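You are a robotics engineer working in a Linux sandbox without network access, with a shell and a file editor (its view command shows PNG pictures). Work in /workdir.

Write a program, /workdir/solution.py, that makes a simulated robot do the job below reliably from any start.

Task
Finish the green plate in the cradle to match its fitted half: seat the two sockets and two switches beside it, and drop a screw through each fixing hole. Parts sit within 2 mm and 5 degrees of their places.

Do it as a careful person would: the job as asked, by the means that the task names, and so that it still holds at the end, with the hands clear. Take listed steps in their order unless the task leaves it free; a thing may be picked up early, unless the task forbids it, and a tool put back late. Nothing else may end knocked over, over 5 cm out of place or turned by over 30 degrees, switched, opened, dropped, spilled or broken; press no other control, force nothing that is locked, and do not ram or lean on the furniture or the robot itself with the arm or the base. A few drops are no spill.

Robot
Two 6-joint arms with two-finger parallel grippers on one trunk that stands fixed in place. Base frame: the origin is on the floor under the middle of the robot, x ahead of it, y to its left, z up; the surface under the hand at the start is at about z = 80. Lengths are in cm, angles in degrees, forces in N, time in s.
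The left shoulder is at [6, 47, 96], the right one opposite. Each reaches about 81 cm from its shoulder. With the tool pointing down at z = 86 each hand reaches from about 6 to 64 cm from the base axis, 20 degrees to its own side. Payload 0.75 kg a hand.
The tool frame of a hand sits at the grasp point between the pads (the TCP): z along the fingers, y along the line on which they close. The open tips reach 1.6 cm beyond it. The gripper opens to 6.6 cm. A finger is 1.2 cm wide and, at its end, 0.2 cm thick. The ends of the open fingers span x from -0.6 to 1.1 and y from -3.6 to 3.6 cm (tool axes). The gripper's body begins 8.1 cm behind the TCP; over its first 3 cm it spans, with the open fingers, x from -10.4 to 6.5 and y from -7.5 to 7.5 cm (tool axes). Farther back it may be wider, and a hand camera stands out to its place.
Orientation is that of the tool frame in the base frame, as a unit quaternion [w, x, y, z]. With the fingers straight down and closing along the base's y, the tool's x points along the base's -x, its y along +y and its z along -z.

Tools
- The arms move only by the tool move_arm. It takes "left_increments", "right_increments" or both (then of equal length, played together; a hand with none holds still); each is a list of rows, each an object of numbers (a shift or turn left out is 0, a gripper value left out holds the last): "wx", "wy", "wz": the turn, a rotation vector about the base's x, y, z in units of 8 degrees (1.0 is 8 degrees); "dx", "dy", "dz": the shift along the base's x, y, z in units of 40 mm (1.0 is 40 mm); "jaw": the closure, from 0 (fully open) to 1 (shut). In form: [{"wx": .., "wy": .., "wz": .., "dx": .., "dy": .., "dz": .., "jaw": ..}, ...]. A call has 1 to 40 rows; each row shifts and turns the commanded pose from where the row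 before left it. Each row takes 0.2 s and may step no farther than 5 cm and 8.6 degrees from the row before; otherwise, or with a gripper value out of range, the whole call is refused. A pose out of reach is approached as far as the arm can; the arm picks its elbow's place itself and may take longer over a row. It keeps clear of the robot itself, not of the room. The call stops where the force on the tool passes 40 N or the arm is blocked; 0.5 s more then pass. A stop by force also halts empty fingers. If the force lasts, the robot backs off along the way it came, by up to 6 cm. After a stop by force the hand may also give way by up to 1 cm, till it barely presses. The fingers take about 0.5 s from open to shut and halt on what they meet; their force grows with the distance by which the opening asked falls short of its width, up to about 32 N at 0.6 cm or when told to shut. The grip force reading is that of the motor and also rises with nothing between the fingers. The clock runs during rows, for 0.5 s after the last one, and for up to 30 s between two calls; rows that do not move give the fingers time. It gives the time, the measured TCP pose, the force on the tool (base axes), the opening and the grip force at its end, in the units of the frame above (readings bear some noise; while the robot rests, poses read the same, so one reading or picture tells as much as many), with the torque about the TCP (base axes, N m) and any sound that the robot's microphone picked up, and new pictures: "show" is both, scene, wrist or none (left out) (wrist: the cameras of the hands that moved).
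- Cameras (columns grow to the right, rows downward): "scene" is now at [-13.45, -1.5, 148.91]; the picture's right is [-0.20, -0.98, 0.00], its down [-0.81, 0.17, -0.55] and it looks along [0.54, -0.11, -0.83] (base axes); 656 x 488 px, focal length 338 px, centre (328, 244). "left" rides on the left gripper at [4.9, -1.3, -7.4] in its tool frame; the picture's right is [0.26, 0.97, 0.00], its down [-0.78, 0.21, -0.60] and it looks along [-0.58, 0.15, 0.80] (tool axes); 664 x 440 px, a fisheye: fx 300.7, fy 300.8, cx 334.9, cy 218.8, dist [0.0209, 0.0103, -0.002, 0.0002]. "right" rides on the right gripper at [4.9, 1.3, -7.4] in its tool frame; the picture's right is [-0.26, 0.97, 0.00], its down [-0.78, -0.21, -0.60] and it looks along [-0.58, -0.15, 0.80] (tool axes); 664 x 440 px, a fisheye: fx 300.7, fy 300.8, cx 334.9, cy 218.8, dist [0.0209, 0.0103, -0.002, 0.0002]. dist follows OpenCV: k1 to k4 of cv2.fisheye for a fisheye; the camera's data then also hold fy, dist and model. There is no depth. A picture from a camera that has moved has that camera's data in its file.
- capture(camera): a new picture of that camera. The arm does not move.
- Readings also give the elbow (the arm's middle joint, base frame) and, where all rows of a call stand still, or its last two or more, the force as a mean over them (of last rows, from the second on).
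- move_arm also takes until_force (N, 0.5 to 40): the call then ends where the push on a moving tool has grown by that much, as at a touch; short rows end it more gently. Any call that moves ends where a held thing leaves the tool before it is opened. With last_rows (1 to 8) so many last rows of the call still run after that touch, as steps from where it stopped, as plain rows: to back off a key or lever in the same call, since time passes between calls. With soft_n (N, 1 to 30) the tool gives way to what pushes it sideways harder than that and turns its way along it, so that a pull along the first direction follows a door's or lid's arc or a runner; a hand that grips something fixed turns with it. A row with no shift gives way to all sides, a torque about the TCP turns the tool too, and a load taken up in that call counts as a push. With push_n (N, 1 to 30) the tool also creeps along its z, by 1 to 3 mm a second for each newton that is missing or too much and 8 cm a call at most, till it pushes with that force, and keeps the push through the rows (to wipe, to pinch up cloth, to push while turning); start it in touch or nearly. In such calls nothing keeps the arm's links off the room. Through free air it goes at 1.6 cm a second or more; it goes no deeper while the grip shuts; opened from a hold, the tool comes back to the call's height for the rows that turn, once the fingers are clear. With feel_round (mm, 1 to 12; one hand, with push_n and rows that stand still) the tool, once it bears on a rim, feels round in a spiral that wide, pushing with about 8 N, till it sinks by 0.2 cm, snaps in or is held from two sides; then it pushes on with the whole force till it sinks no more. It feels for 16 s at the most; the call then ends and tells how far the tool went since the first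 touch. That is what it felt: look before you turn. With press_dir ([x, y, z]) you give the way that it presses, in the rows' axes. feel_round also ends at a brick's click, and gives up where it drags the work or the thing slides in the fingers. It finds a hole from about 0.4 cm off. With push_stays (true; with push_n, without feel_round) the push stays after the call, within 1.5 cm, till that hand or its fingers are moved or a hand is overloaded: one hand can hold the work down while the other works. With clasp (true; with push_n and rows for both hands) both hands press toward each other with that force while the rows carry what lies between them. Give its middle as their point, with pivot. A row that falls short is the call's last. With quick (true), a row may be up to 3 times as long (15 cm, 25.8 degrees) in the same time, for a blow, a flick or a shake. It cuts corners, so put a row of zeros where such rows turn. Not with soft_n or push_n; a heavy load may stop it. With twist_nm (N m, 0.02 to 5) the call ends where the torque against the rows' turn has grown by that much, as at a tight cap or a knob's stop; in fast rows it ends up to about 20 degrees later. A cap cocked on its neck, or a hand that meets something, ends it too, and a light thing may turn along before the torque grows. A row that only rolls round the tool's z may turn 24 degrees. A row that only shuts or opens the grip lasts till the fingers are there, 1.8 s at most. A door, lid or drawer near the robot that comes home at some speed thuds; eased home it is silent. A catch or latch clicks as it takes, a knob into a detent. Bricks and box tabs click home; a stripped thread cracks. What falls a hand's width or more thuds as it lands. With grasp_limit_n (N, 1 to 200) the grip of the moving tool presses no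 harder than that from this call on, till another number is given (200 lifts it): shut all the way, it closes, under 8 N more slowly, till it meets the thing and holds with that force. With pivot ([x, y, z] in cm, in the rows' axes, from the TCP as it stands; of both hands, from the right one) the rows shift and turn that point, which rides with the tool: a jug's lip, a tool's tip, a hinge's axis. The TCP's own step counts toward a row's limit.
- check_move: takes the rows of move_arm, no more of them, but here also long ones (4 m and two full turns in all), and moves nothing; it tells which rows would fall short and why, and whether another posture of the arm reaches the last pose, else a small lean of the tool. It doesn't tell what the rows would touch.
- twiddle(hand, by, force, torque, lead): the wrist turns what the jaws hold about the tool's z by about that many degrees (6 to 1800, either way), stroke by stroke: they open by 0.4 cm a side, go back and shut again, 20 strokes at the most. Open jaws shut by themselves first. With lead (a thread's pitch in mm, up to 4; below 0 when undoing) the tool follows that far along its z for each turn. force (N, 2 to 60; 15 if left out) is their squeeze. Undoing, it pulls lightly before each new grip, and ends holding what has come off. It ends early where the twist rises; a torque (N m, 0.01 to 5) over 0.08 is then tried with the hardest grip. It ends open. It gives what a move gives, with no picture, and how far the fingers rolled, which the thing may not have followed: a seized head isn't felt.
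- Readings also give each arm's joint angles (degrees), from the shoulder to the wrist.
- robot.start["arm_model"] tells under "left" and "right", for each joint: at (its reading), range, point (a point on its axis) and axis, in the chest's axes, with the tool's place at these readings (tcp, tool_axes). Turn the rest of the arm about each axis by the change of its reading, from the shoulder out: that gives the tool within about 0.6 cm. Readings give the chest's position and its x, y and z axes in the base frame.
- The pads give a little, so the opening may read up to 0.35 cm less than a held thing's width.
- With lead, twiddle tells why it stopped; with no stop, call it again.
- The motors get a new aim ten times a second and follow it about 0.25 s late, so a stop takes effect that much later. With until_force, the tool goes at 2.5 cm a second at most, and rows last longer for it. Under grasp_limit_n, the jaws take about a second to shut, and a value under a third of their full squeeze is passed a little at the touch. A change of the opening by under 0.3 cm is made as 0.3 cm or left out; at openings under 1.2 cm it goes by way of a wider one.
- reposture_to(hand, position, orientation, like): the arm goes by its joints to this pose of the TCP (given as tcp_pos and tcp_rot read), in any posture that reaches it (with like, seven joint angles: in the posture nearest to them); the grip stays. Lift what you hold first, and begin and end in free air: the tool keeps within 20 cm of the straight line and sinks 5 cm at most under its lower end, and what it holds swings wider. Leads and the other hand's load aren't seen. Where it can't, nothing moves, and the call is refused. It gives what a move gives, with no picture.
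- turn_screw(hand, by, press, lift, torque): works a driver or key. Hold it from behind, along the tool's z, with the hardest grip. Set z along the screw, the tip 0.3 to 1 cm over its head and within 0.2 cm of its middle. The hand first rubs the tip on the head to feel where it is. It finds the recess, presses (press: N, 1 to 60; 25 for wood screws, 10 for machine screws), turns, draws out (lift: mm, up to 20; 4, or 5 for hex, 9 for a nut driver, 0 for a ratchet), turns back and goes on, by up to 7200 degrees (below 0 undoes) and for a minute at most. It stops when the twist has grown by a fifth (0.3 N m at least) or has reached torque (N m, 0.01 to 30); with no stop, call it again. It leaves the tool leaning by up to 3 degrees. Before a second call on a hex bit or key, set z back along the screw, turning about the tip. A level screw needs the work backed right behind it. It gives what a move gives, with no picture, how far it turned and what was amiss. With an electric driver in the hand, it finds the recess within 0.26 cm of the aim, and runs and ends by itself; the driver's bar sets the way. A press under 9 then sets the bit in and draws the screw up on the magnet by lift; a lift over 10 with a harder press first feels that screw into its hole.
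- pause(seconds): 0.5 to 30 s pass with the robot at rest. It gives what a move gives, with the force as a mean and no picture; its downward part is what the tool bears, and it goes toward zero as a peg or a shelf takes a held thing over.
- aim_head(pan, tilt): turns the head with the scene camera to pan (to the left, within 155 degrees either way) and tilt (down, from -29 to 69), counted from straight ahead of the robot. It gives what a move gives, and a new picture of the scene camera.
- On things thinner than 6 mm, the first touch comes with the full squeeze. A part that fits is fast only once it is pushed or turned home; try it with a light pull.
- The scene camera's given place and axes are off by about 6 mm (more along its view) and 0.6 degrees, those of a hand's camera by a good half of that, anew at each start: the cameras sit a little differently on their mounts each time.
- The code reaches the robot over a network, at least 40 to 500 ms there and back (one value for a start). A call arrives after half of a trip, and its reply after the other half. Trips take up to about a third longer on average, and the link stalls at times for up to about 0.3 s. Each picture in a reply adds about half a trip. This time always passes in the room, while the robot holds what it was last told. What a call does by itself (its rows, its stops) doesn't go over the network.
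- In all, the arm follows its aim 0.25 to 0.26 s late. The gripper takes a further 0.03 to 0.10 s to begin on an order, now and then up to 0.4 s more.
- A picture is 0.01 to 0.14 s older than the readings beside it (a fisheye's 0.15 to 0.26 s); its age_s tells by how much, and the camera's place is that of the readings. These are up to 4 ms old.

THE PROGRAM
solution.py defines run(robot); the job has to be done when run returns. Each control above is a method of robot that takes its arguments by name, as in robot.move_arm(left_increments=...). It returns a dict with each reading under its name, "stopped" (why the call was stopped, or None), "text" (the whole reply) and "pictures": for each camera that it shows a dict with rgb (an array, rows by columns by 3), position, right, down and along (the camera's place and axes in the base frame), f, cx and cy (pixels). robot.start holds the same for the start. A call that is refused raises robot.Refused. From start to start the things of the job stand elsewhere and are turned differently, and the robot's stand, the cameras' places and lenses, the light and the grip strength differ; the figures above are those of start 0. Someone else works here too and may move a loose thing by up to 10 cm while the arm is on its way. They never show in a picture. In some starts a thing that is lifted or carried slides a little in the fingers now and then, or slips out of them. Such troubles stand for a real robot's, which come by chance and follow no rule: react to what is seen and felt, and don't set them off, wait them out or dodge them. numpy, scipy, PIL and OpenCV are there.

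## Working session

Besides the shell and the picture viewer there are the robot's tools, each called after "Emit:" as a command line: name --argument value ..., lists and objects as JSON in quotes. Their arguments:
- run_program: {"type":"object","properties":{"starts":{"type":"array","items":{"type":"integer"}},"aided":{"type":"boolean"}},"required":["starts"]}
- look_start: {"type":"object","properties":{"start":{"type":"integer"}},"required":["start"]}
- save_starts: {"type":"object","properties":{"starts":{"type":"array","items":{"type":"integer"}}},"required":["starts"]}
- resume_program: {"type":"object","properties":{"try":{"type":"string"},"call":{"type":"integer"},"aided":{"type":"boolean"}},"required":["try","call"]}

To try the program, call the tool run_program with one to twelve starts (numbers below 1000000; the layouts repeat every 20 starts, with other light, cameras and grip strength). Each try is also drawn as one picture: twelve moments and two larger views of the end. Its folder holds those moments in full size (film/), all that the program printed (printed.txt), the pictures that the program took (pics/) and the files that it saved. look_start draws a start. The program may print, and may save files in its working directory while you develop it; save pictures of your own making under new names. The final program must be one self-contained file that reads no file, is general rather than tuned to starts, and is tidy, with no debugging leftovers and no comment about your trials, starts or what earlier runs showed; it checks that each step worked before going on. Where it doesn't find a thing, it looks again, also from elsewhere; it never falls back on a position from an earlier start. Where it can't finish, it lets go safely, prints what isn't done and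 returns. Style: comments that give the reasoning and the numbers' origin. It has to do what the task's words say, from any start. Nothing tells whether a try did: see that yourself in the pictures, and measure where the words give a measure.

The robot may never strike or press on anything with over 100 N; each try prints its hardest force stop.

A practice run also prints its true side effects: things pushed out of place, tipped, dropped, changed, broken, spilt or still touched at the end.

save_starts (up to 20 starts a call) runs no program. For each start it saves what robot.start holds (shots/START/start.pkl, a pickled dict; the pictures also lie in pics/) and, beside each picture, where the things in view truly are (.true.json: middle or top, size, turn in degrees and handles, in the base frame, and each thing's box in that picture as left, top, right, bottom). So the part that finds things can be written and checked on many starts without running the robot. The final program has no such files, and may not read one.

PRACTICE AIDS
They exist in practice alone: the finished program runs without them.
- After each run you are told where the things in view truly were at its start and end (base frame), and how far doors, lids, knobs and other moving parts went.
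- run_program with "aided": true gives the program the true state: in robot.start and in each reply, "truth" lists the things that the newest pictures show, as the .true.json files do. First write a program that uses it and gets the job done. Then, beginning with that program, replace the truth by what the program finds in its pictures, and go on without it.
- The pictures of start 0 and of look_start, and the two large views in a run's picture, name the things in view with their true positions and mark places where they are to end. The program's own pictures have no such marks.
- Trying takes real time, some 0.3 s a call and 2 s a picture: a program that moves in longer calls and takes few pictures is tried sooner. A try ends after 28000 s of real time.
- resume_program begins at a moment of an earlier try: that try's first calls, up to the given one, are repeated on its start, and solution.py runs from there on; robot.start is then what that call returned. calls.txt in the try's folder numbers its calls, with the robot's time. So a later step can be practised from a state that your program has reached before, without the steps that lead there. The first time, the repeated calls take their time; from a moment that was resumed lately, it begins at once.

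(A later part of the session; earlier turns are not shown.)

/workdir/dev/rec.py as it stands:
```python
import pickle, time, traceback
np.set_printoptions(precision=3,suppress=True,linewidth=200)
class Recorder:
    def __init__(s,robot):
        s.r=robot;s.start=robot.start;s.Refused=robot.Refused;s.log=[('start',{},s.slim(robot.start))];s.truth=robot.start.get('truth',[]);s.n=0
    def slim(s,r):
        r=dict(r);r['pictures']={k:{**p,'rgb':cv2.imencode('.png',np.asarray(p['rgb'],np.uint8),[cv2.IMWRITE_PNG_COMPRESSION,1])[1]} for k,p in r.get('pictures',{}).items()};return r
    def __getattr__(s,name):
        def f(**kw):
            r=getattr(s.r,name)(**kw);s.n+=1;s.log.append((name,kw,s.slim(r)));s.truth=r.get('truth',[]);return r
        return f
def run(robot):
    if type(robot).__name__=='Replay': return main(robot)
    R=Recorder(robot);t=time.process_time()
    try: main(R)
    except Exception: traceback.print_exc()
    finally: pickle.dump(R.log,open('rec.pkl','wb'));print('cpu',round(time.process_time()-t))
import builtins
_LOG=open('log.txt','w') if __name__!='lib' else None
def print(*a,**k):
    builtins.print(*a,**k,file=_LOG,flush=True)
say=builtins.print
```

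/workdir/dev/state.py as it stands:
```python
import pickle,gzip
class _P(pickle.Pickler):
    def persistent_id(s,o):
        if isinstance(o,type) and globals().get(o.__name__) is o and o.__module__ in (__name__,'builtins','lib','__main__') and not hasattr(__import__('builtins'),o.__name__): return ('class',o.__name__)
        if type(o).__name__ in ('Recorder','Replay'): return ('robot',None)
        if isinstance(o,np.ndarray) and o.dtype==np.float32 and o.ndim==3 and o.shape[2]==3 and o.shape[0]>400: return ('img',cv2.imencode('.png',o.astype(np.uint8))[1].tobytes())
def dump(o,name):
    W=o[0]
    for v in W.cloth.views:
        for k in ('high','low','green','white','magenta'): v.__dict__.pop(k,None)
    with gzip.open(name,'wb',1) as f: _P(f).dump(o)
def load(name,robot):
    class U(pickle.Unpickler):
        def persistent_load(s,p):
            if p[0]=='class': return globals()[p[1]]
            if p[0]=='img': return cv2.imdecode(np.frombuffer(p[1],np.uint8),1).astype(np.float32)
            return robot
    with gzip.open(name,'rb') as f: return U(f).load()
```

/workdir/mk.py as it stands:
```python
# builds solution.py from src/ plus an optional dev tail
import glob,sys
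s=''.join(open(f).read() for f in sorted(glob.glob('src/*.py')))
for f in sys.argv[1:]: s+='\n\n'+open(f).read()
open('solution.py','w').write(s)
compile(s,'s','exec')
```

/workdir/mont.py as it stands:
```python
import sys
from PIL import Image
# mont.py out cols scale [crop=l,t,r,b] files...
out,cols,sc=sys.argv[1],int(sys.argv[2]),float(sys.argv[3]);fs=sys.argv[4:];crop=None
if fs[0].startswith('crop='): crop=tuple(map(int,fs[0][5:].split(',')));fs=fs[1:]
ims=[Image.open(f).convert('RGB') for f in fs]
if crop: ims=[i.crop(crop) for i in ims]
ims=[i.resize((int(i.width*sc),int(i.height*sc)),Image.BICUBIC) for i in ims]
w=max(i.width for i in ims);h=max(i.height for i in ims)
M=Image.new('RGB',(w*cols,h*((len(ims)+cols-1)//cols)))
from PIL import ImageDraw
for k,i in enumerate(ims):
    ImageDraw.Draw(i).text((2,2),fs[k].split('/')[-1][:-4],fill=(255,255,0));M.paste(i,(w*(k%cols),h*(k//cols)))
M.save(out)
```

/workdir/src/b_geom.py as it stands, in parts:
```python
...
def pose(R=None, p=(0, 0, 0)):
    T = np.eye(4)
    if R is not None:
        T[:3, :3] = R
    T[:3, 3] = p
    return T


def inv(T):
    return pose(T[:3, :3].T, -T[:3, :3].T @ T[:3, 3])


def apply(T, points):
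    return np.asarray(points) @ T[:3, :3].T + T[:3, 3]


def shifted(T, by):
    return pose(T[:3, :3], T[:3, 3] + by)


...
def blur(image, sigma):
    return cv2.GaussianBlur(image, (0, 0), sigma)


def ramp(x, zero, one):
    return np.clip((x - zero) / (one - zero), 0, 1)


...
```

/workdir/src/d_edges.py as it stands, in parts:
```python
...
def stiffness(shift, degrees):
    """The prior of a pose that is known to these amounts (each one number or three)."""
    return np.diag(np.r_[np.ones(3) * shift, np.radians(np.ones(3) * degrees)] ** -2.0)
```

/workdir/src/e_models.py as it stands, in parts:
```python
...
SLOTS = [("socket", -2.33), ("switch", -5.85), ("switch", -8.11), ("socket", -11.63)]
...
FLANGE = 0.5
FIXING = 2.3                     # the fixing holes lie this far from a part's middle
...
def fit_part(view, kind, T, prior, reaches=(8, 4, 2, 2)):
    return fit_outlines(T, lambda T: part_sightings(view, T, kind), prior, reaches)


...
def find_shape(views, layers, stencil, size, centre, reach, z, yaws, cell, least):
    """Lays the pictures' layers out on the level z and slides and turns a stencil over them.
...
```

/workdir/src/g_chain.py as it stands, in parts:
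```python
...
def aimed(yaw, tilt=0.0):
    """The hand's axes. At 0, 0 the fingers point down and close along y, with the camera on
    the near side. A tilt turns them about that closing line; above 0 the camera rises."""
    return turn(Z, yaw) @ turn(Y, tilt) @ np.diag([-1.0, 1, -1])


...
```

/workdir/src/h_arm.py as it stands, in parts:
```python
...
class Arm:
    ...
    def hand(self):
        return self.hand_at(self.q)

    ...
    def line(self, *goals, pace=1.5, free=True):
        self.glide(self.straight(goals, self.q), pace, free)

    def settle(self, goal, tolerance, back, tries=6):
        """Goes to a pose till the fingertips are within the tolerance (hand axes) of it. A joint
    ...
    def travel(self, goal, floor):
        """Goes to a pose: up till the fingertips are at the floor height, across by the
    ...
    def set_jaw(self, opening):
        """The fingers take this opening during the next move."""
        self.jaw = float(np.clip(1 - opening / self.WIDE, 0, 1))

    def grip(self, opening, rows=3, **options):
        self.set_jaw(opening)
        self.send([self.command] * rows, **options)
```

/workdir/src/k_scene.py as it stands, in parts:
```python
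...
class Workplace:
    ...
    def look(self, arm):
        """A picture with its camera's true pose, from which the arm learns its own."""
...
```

View /workdir/m.png

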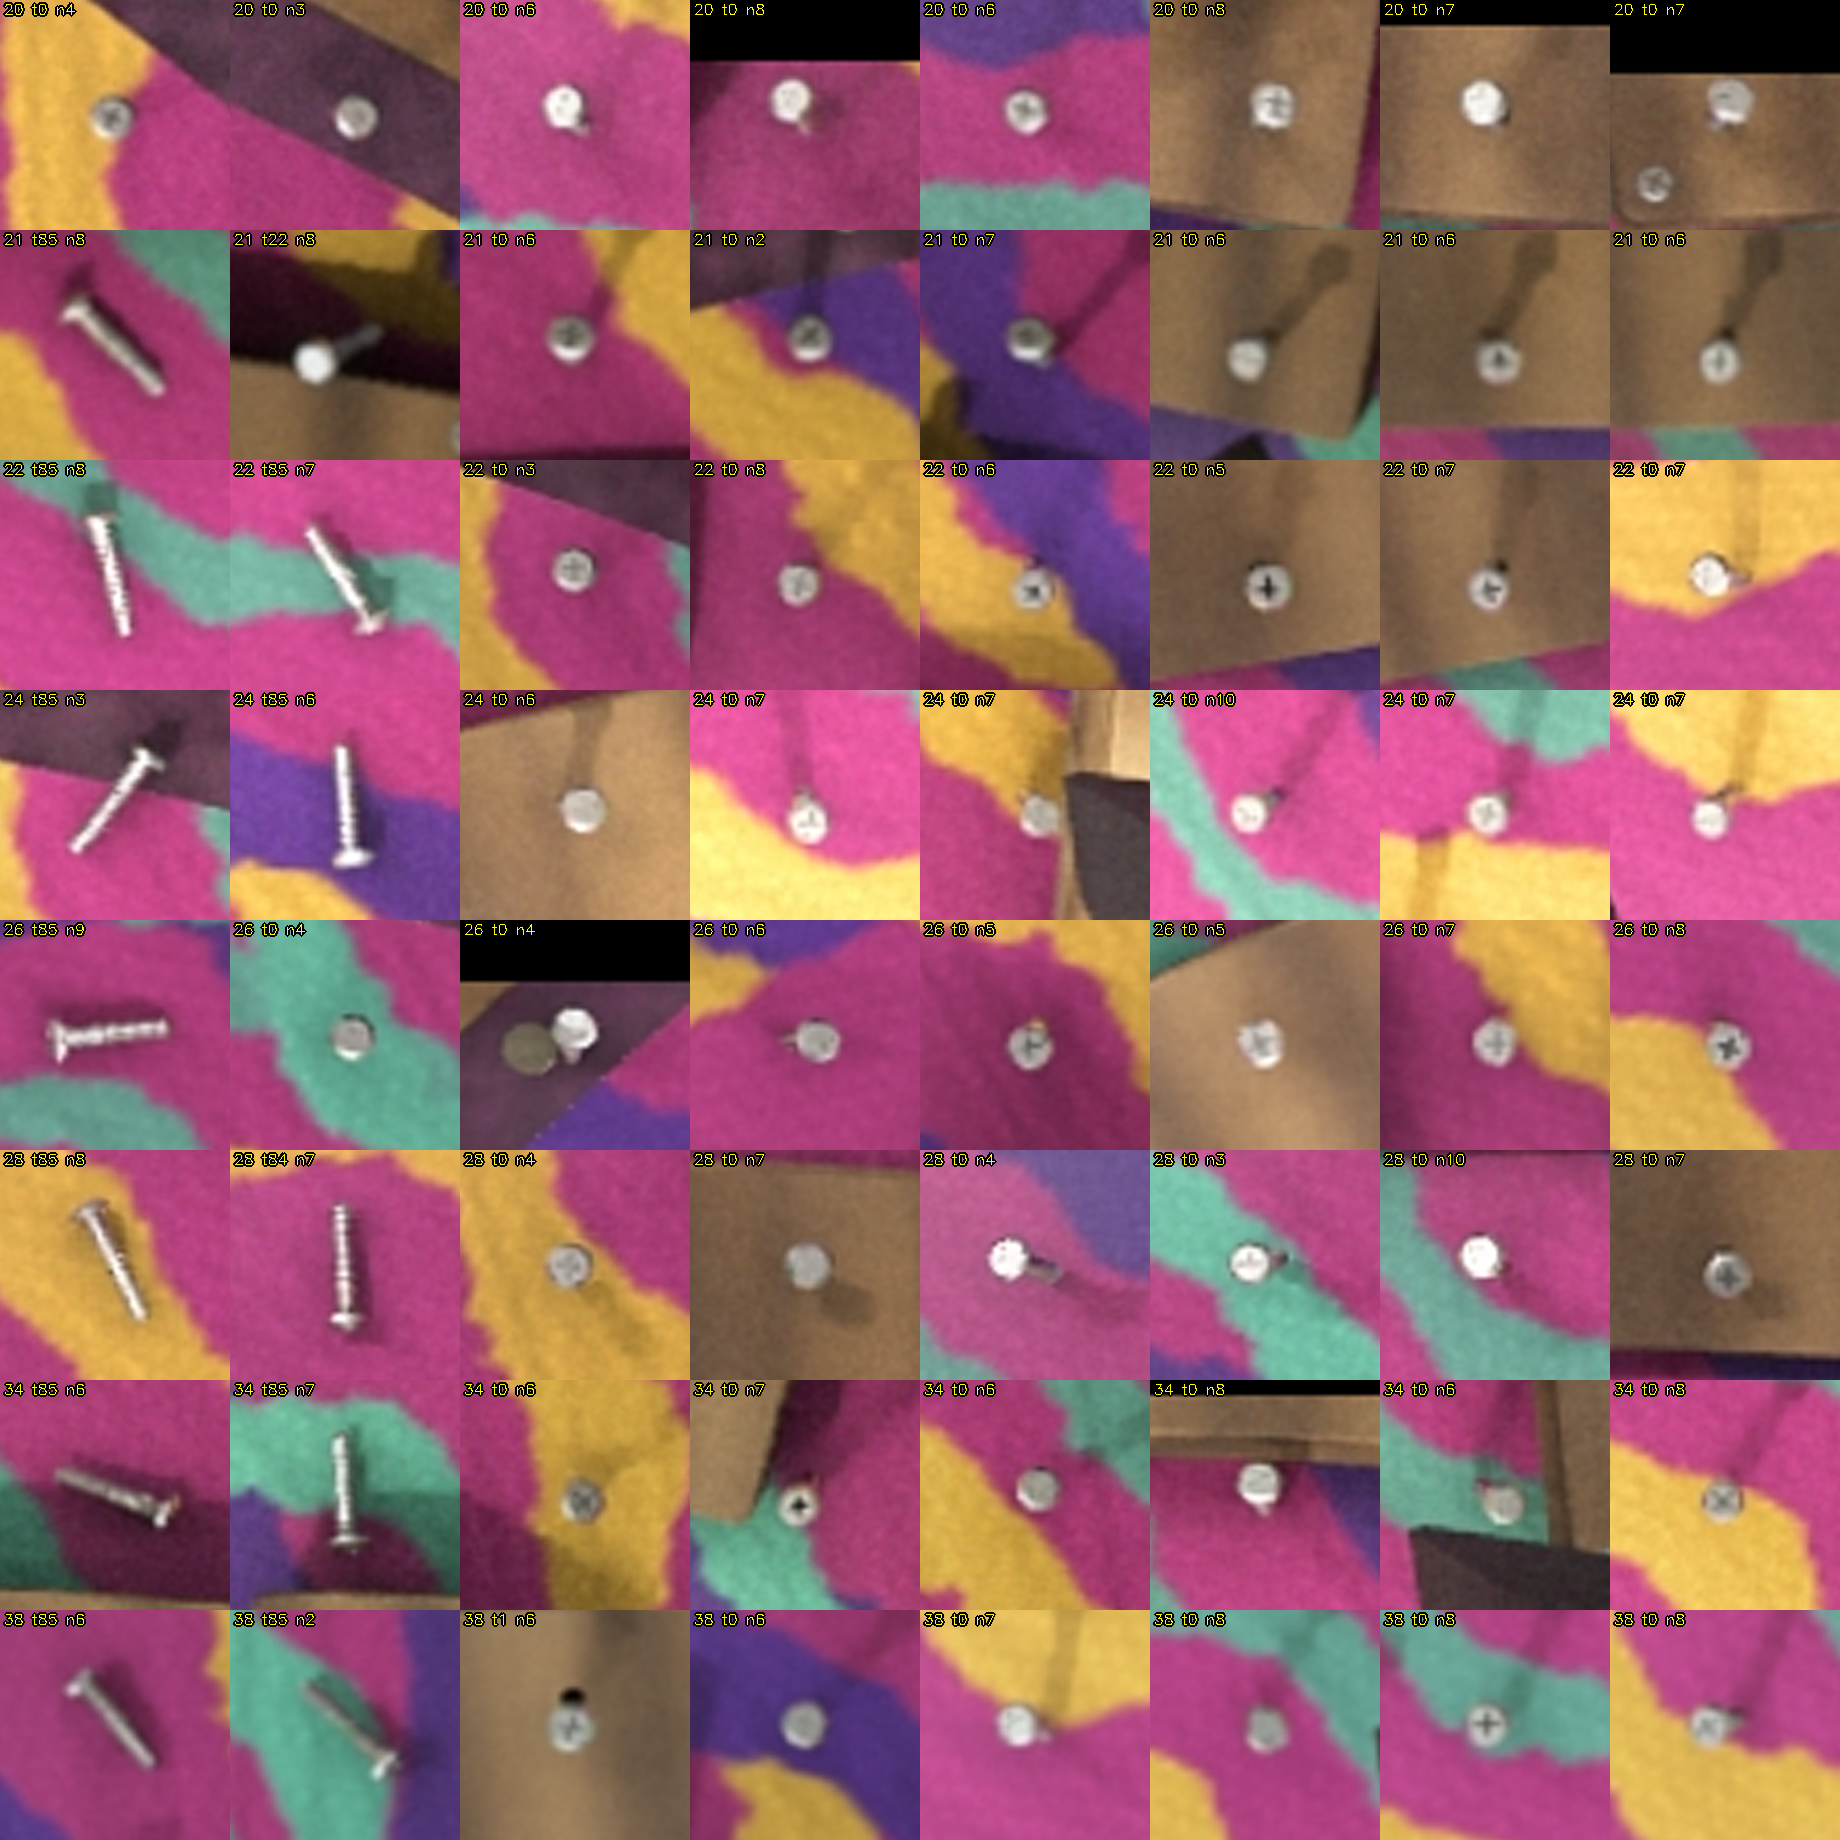

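```bash
cd /workdir && cat > dev/t_peck.py <<'E'
def grey(view):
    rgb=blur(view.rgb,.7);return ramp(rgb.min(2)/(rgb.max(2)+5),.55,.8)
def find_head(views,c,reach):
    def st(p):
        r=np.hypot(p[...,0],p[...,1]);a=r<.28;b=(r>.28)&(r<.45);return [a-b*a.sum()/b.sum()]
    f=find_shape(views,lambda v:[grey(v)],st,.5,c,reach,c[2],[0],.02,.1)
    print('head',f[0][0],f[0][1][:3,3]);return f[0][1][:3,3]
def tr(robot,name,near):
    T=[t for t in robot.truth if t['name']==name]
    if T:
        t=min(T,key=lambda t:np.linalg.norm(t['centre']-near));return t['centre'],t['tilt'],t['yaw']
def main(robot):
    W,P=load('/workdir/st/013_21_61.pkl',robot);arm=W.right
    h=find_head(W.cloth.views,np.array([36.3+.0,-40.1-.3,82.5]),1)
    R=aimed(30)
    G=pose(R,h-.27*Z)@pose(None,-.1*X)
    arm.set_jaw(1.8)
    arm.travel(shifted(G,2.5*Z),W.HIGH-2)
    h=find_head([W.look(arm)],h,.5);G=pose(R,h-.27*Z)@pose(None,-.1*X)
    arm.settle(shifted(G,.8*Z),(.15,.15,.2),.5*Z)
    arm.settle(G,(.12,.07,.08),.5*Z)
    v=W.look(arm);find_head([v],h,.5)
    held=inv(arm.hand)@pose(None,h);print('held',held)
    arm.grip(0,grasp_limit_n=200);print(arm.opening)
    W.look(arm)
    held[1,3]=0
    arm.line(shifted(arm.hand,2*Z),pace=.3,free=False)
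    W.look(arm);print(tr(robot,'fixing screw',arm.hand[:3,3]),arm.hand[:3,3])
    tip=apply(held,-1.7*Z)
    seat=W.plate@pose(None,(0,SLOTS[0][1],FLANGE))
    R=aimed(50)
    def at(p): return pose(R,p-R@tip)
    hole_=apply(seat,-FIXING*X)
    arm.travel(at(hole_+2*Z),W.HIGH-2)
    v=W.look(arm);seat,sh,_=fit_part(v,'socket',seat,stiffness((.1,.1,.001),(.01,.01,1)),(6,3,2));print(seat,sh)
    hole_=apply(seat,-FIXING*X)
    arm.settle(at(hole_+.3*Z),(.06,.06,.1),.3*Z)
    W.look(arm)
    W.tip,W.seat,W.R=tip,seat,R
    dump((W,P),f'state_{robot.n}.pkl')
    rng=np.random.default_rng(0);L=[]
    for k in range(30):
        o=hole_+np.r_[rng.normal(0,.03,2),0]
        arm.line(at(o+.2*Z),pace=.3);a=apply(arm.hand,tip)-hole_
        arm.line(at(o-.3*Z),pace=.15,free=False);b=apply(arm.hand,tip)-hole_
        v=W.look(arm);c=apply(arm.hand,tip)-hole_
        print('peck',k,robot.n,a,b,c,arm.opening,tr(robot,'fixing screw',hole_),tr(robot,'six amp socket',hole_))
        L.append((robot.n,v.T,arm.hand,a,b,c))
        arm.line(shifted(arm.hand,(.25-c[2])*Z),pace=.2,free=False)
    pickle.dump(L,open('pecks.pkl','wb'))
E
python3 mk.py dev/state.py dev/rec.py dev/t_peck.py
```

```text
(no output)
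```

Emit:
resume_program --try "013_start21" --call 61 --aided true

```text
start 21: the program ran to its end; ended at 401 s after 141 calls; force stops 0; side effects: gp screw6 is still touched; picture: runs/014_start21/film.png
truly, at the start (base frame, cm): six amp socket middle [55.8, 3.3, 81.0], turned -116.0 degrees; fixing screw middle [31.6, -38.4, 80.8], turned 172.0 degrees; fixing screw middle [29.1, -42.0, 80.9], turned 72.0 degrees; piano switch middle [24.7, 18.3, 81.2], turned -94.0 degrees; fixing screw middle [23.7, -46.0, 80.9], turned 114.0 degrees; fixing screw middle [29.2, -36.5, 80.9], turned -85.0 degrees; piano switch middle [39.9, 10.5, 81.2], turned 72.0 degrees; six amp socket middle [27.3, 8.7, 81.0], turned 172.0 degrees; half-fitted plate middle [37.8, -15.0, 82.4], turned -90.0 degrees; cover plate middle [56.8, -33.4, 80.1], turned 164.0 degrees; upturned back box middle [75.1, -2.7, 82.3], turned -143.0 degrees
truly, at the end (base frame, cm): six amp socket middle [55.8, 3.3, 81.0], turned -116.0 degrees; piano switch middle [24.7, 18.3, 81.2], turned -94.0 degrees; piano switch middle [39.9, 10.5, 81.2], turned 72.0 degrees; fixing screw middle [35.4, -17.4, 84.4], turned -75.0 degrees; six amp socket middle [37.8, -17.3, 82.3], turned -91.0 degrees; half-fitted plate middle [37.8, -15.0, 82.4], turned -90.0 degrees; cover plate middle [56.8, -33.4, 80.1], turned 164.0 degrees; upturned back box middle [75.1, -2.7, 82.3], turned -143.0 degrees; cover plate middle [73.5, -38.2, 84.7], turned -127.0 degrees; narrow varnished back box middle [73.5, -38.2, 82.3], turned -127.0 degrees; fan regulator knob middle [79.5, -9.7, 86.4], turned to 0.0 degrees (shut 0.0, open 240.0); fan regulator board middle [79.5, -9.7, 82.7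], turned -143.0 degrees
truly, parts that move: fan regulator knob turns from 0 (shut) to 240 (open) degrees: 0 at the start, 0 to 0 on the way, 0 at the end; red fan regulator board second rocker turns from -8 (shut) to 8 (open) degrees: -8 at the start, -8 to -8 on the way, -8 at the end
```

```bash
cd /workdir && cat runs/014_start21/printed.txt; grep -v "look" runs/014_start21/log.txt; ls runs/014_start21/pics | grep png | tr '\n' ' '
```

```text
head 0.5658013 [ 36.36 -40.44  82.5 ]
head 0.7438629 [ 36.32 -40.42  82.5 ]
   settle 0 [-0.02  0.1  -0.1 ]
   settle 0 [-0.04  0.12  0.  ]
   settle 1 [0.05 0.16 0.01]
   settle 2 [-0.1   0.1   0.04]
   settle 3 [-0.05 -0.03  0.04]
head 0.7410005 [ 36.34 -40.42  82.5 ]
held [[-0.867 -0.499 -0.004  0.12 ]
 [-0.499  0.867  0.001  0.064]
 [ 0.003  0.003 -1.    -0.312]
 [ 0.     0.     0.     1.   ]]
0.43
([36.2, -40.2, 83.4], 4, -90.0) [ 36.347 -40.506  83.93 ]
[[  1.      0.02    0.     38.098]
 [ -0.02    1.      0.    -17.706]
 [ -0.     -0.      1.     83.35 ]
 [  0.      0.      0.      1.   ]] 0.8666666666666667
   settle 0 [-0.21 -0.03 -0.24]
   settle 1 [0.19 0.01 0.15]
   settle 2 [0.06 0.01 0.09]
   settle 3 [0.06 0.01 0.09]
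   settle 4 [ 0.07 -0.04  0.09]
   settle 5 [0.08 0.01 0.09]
peck 0 24 [-0.075 -0.073  0.176] [ 0.012 -0.002 -0.179] [ 0.023  0.025 -0.167] 0.43 ([35.5, -17.3, 84.1], 4, -70.0) ([37.8, -17.3, 82.3], 0, -91.0)
peck 1 28 [ 0.036  0.028 -0.   ] [ 0.148  0.11  -0.141] [ 0.145  0.113 -0.147] 0.43 ([35.6, -17.2, 84.1], 4, -71.0) ([37.9, -17.2, 82.3], 0, -90.0)
peck 2 32 [-0.069 -0.143 -0.101] [ 0.042 -0.007 -0.283] [ 0.054 -0.023 -0.272] 0.43 ([35.5, -17.4, 84.0], 4, -70.0) ([37.8, -17.3, 82.3], 0, -90.0)
peck 3 36 [-0.025 -0.131 -0.049] [ 0.138  0.029 -0.245] [ 0.109  0.034 -0.237] 0.43 ([35.6, -17.3, 84.0], 4, -70.0) ([37.8, -17.3, 82.3], 0, -91.0)
peck 4 40 [-0.014 -0.059  0.047] [ 0.117  0.042 -0.195] [ 0.122  0.048 -0.209] 0.43 ([35.6, -17.3, 84.0], 4, -71.0) ([37.8, -17.3, 82.3], 0, -90.0)
peck 5 44 [0.139 0.06  0.099] [ 0.06  -0.016 -0.11 ] [ 0.062 -0.006 -0.106] 0.43 ([35.5, -17.3, 84.1], 4, -71.0) ([37.8, -17.3, 82.3], 0, -90.0)
peck 6 48 [-0.043 -0.092 -0.012] [ 0.108  0.055 -0.06 ] [ 0.123  0.054 -0.081] 0.43 ([35.6, -17.3, 84.2], 4, -71.0) ([37.8, -17.3, 82.3], 0, -90.0)
peck 7 52 [-0.015 -0.125 -0.046] [ 0.035 -0.047 -0.115] [ 0.019 -0.05  -0.096] 0.43 ([35.5, -17.4, 84.2], 4, -71.0) ([37.7, -17.4, 82.3], 0, -90.0)
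peck 8 56 [ 0.055 -0.009  0.202] [ 0.159  0.081 -0.09 ] [ 0.176  0.046 -0.093] 0.43 ([35.6, -17.3, 84.2], 4, -71.0) ([37.8, -17.3, 82.3], 0, -91.0)
peck 9 60 [ 0.02  -0.034  0.021] [ 0.076  0.091 -0.133] [ 0.087  0.12  -0.151] 0.43 ([35.6, -17.2, 84.1], 4, -71.0) ([37.8, -17.3, 82.3], 0, -91.0)
peck 10 64 [-0.165 -0.144 -0.009] [ 0.064  0.072 -0.268] [ 0.029  0.058 -0.257] 0.43 ([35.5, -17.3, 84.0], 4, -71.0) ([37.8, -17.3, 82.3], 0, -90.0)
peck 11 68 [-0.006  0.037  0.063] [ 0.077  0.086 -0.165] [ 0.078  0.106 -0.156] 0.43 ([35.5, -17.2, 84.1], 4, -71.0) ([37.8, -17.3, 82.3], 0, -90.0)
peck 12 72 [0.104 0.158 0.192] [ 0.111  0.125 -0.097] [ 0.102  0.128 -0.08 ] 0.43 ([35.6, -17.2, 84.2], 4, -71.0) ([37.8, -17.3, 82.3], 0, -90.0)
peck 13 76 [-0.016  0.035  0.189] [ 0.1    0.141 -0.082] [ 0.11   0.132 -0.098] 0.43 ([35.6, -17.2, 84.2], 4, -71.0) ([37.8, -17.3, 82.3], 0, -90.0)
peck 14 80 [-0.146 -0.089  0.097] [-0.069 -0.009 -0.145] [-0.047 -0.029 -0.153] 0.43 ([35.4, -17.4, 84.1], 4, -71.0) ([37.7, -17.3, 82.3], 0, -90.0)
peck 15 84 [-0.018 -0.015  0.228] [ 0.108  0.083 -0.103] [ 0.086  0.104 -0.089] 0.43 ([35.6, -17.2, 84.2], 4, -72.0) ([37.8, -17.3, 82.3], 0, -90.0)
peck 16 88 [-0.086 -0.039  0.152] [-0.023  0.01  -0.165] [-0.016  0.    -0.141] 0.43 ([35.5, -17.3, 84.1], 4, -72.0) ([37.8, -17.3, 82.3], 0, -90.0)
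peck 17 92 [0.016 0.005 0.257] [ 0.128  0.129 -0.048] [ 0.135  0.149 -0.075] 0.43 ([35.6, -17.2, 84.2], 5, -72.0) ([37.8, -17.3, 82.3], 0, -90.0)
peck 18 96 [ 0.081 -0.066  0.188] [ 0.056  0.126 -0.018] [ 0.015  0.08  -0.006] 0.43 ([35.5, -17.3, 84.2], 5, -72.0) ([37.8, -17.3, 82.3], 0, -90.0)
peck 19 100 [-0.165 -0.093  0.107] [-0.022  0.054 -0.133] [ 0.014  0.084 -0.139] 0.43 ([35.5, -17.3, 84.1], 5, -72.0) ([37.8, -17.3, 82.3], 0, -90.0)
peck 20 104 [-0.083 -0.073  0.055] [ 0.05   0.056 -0.126] [ 0.042  0.055 -0.137] 0.43 ([35.5, -17.3, 84.1], 5, -72.0) ([37.8, -17.3, 82.3], 0, -90.0)
peck 21 108 [0.097 0.15  0.159] [ 0.165  0.098 -0.051] [ 0.174  0.096 -0.048] 0.43 ([35.6, -17.2, 84.2], 5, -72.0) ([37.8, -17.3, 82.3], 0, -90.0)
peck 22 112 [-0.12  -0.184  0.021] [ 0.163  0.065 -0.103] [ 0.142  0.057 -0.107] 0.43 ([35.6, -17.3, 84.1], 5, -72.0) ([37.8, -17.3, 82.3], 0, -90.0)
peck 23 116 [0.01  0.009 0.204] [ 0.096  0.093 -0.338] [ 0.119  0.105 -0.323] 0.43 ([35.6, -17.2, 83.9], 5, -72.0) ([37.8, -17.3, 82.3], 0, -91.0)
peck 24 120 [ 0.068 -0.04   0.109] [ 0.12   0.031 -0.21 ] [ 0.122  0.036 -0.219] 0.43 ([35.6, -17.3, 84.0], 5, -73.0) ([37.8, -17.3, 82.3], 0, -90.0)
peck 25 124 [ 0.051 -0.033  0.26 ] [ 0.133  0.123 -0.046] [ 0.126  0.094 -0.044] 0.43 ([35.6, -17.2, 84.2], 5, -73.0) ([37.8, -17.3, 82.3], 0, -90.0)
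peck 26 128 [-0.047 -0.114  0.069] [0.142 0.089 0.006] [ 0.151  0.112 -0.006] 0.43 ([35.6, -17.2, 84.2], 5, -73.0) ([37.8, -17.3, 82.3], 0, -90.0)
peck 27 132 [-0.058 -0.087  0.09 ] [ 0.051  0.01  -0.023] [ 0.046  0.022 -0.029] 0.43 ([35.5, -17.3, 84.2], 5, -74.0) ([37.8, -17.3, 82.3], 0, -91.0)
peck 28 136 [-0.027 -0.054  0.129] [ 0.115  0.099 -0.035] [ 0.136  0.109 -0.036] 0.43 ([35.6, -17.3, 84.2], 6, -75.0) ([37.8, -17.3, 82.3], 0, -91.0)
peck 29 140 [-0.142 -0.184  0.059] [-0.02  -0.055 -0.035] [-0.043 -0.079 -0.018] 0.43 ([35.4, -17.5, 84.2], 7, -75.0) ([37.8, -17.3, 82.3], 0, -91.0)
cpu 8
082_right.png 085_right.png 092_right.png 094_right.png 096_right.png 099_right.png 107_right.png 110_right.png 115_right.png 119_right.png 124_right.png 128_right.png 133_right.png 137_right.png 142_right.png 146_right.png 151_right.png 155_right.png 160_right.png 164_right.png 168_right.png 173_right.png 177_right.png 182_right.png 186_right.png 190_right.png 195_right.png 199_right.png 203_right.png 208_right.png 212_right.png 216_right.png 221_right.png 225_right.png 229_right.png 234_right.png 238_right.png 
```

```bash
cd /workdir && python3 mont.py m.png 6 3 crop=280,90,390,210 $(ls runs/014_start21/pics/*.png | sed -n '2,31p')
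```

```text
(no output)
```

View /workdir/m.png

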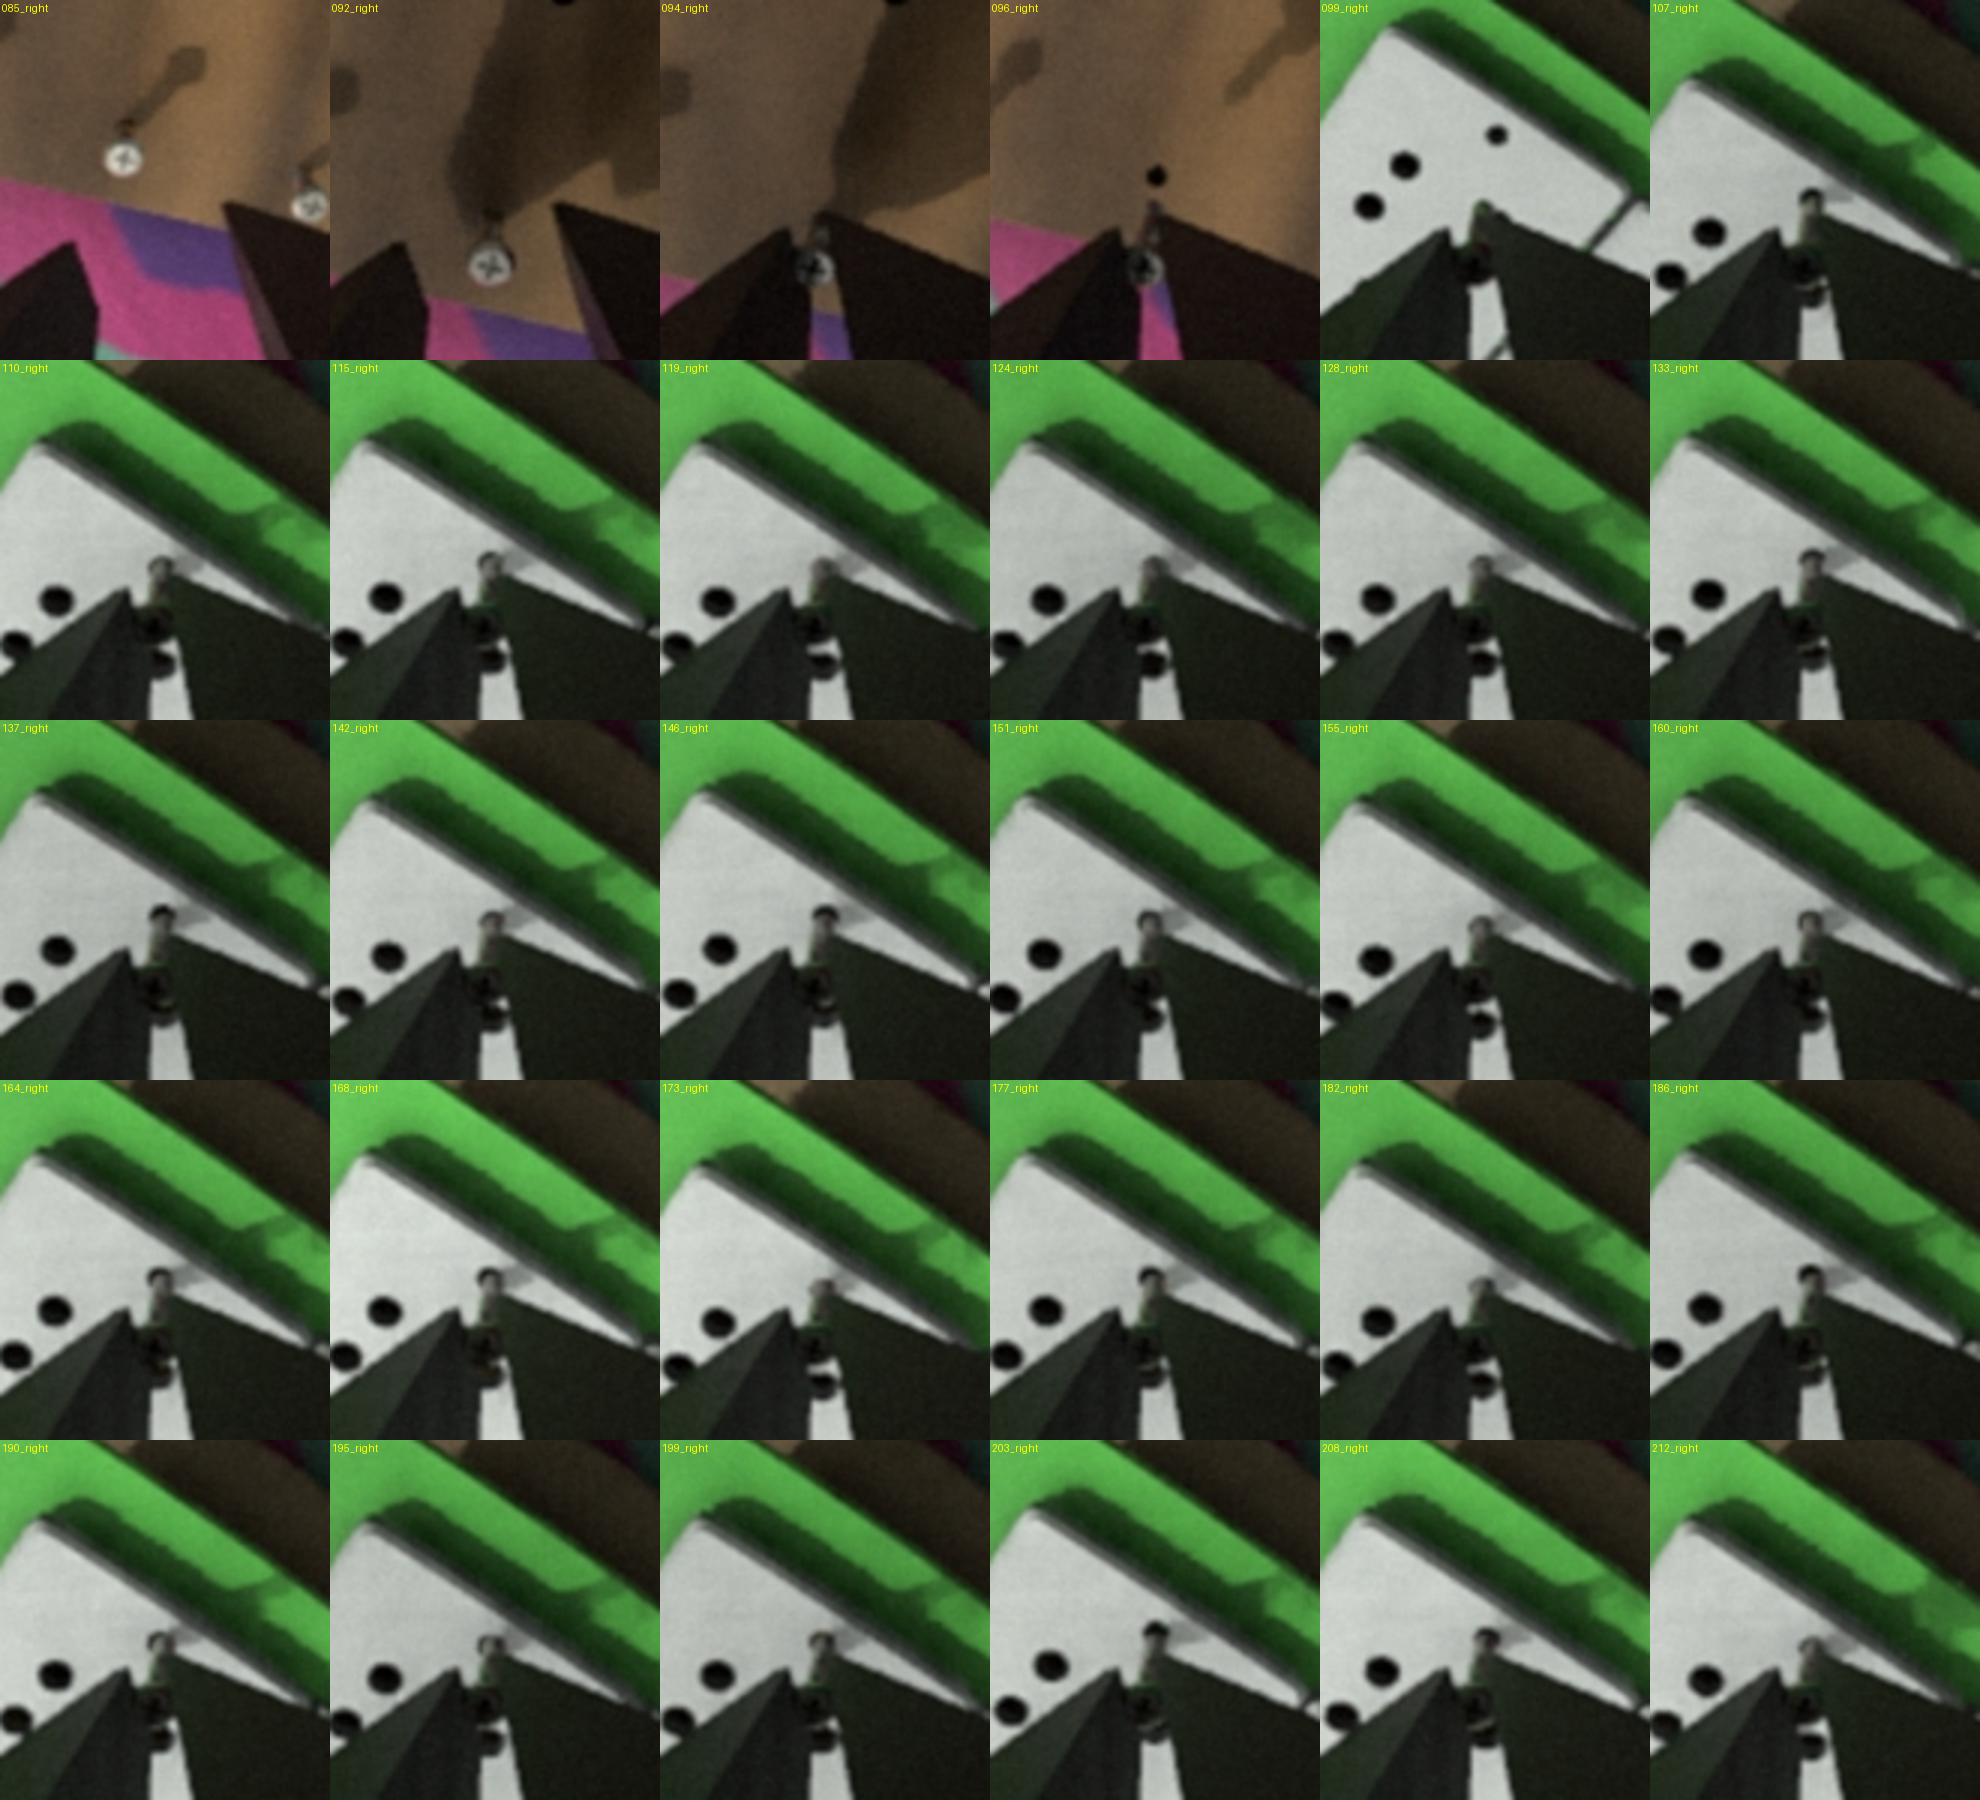

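```bash
cd /workdir && ls runs/014_start21/*.pkl; cat > dev/t_peck2.py <<'E'
def tr(robot,name,near):
    T=[t for t in robot.truth if t['name']==name]
    if T:
        t=min(T,key=lambda t:np.linalg.norm(t['centre']-near));return t['centre'],t['tilt']
def main(robot):
    W,P=load('/workdir/runs/014_start21/state_21.pkl',robot);arm=W.right
    tip,seat,R=W.tip,W.seat,W.R
    def at(p): return pose(R,p-R@tip)
    rng=np.random.default_rng(0);L=[]
    hole_=apply(seat,-FIXING*X);ph=apply(W.plate,(-FIXING,SLOTS[0][1],FLANGE))
    for k in range(40):
        arm.line(shifted(arm.hand,(1.3-(apply(arm.hand,tip)-hole_)[2])*Z),pace=.3,free=False)
        v=W.look(arm);seat,sh,_=fit_part(v,'socket',seat,stiffness((.1,.1,.001),(.01,.01,1)),(6,3,2))
        hole_=apply(seat,-FIXING*X)
        o=hole_+np.r_[rng.normal(0,.08,2),0]
        arm.line(at(o+.9*Z),at(o+.2*Z),pace=.2);a=apply(arm.hand,tip)-hole_
        arm.line(at(o-1.0*Z),pace=.15,free=False);c=apply(arm.hand,tip)-hole_
        v=W.look(arm)
        print('peck',k,robot.n,'part',(hole_-ph)[:2].round(2),'aim',(o-hole_)[:2].round(2),a.round(2),c.round(2),arm.opening,tr(robot,'fixing screw',hole_),tr(robot,'six amp socket',hole_))
E
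python3 mk.py dev/state.py dev/rec.py dev/t_peck2.py
```

```text
runs/014_start21/pecks.pkl
runs/014_start21/rec.pkl
runs/014_start21/state_21.pkl
```

```bash
cd /workdir && head -3 runs/014_start21/calls.txt; sed -n '78,86p' runs/014_start21/calls.txt
```

```text
1 5.2 s move_arm
2 11.3 s move_arm
3 12.8 s aim_head
78 196.9 s move_arm
79 198.5 s move_arm
80 200.8 s move_arm
81 202.4 s move_arm
82 202.8 s capture
83 206.3 s move_arm
84 208.6 s move_arm
85 208.9 s capture
86 211.3 s move_arm
```

Emit:
resume_program --try "014_start21" --call 82 --aided true

```text
start 21: the program ran to its end; ended at 617 s after 200 calls; force stops 0; side effects: gp screw6 is still touched; picture: runs/015_start21/film.png
truly, at the start (base frame, cm): six amp socket middle [55.8, 3.3, 81.0], turned -116.0 degrees; fixing screw middle [31.6, -38.4, 80.8], turned 172.0 degrees; fixing screw middle [29.1, -42.0, 80.9], turned 72.0 degrees; piano switch middle [24.7, 18.3, 81.2], turned -94.0 degrees; fixing screw middle [23.7, -46.0, 80.9], turned 114.0 degrees; fixing screw middle [29.2, -36.5, 80.9], turned -85.0 degrees; piano switch middle [39.9, 10.5, 81.2], turned 72.0 degrees; six amp socket middle [27.3, 8.7, 81.0], turned 172.0 degrees; half-fitted plate middle [37.8, -15.0, 82.4], turned -90.0 degrees; cover plate middle [56.8, -33.4, 80.1], turned 164.0 degrees; upturned back box middle [75.1, -2.7, 82.3], turned -143.0 degrees
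truly, at the end (base frame, cm): six amp socket middle [55.8, 3.3, 81.0], turned -116.0 degrees; piano switch middle [24.7, 18.3, 81.2], turned -94.0 degrees; piano switch middle [39.9, 10.5, 81.2], turned 72.0 degrees; fixing screw middle [35.2, -17.8, 83.8], turned -65.0 degrees; six amp socket middle [37.9, -17.4, 82.3], turned -90.0 degrees; half-fitted plate middle [37.8, -15.0, 82.4], turned -90.0 degrees; cover plate middle [56.8, -33.4, 80.1], turned 164.0 degrees; upturned back box middle [75.1, -2.7, 82.3], turned -143.0 degrees; cover plate middle [73.5, -38.2, 84.7], turned -127.0 degrees; narrow varnished back box middle [73.5, -38.2, 82.3], turned -127.0 degrees; fan regulator knob middle [79.5, -9.7, 86.4], turned to 0.0 degrees (shut 0.0, open 240.0); fan regulator board middle [79.5, -9.7, 82.7], turned -143.0 degrees
truly, parts that move: fan regulator knob turns from 0 (shut) to 240 (open) degrees: 0 at the start, 0 to 0 on the way, 0 at the end
```

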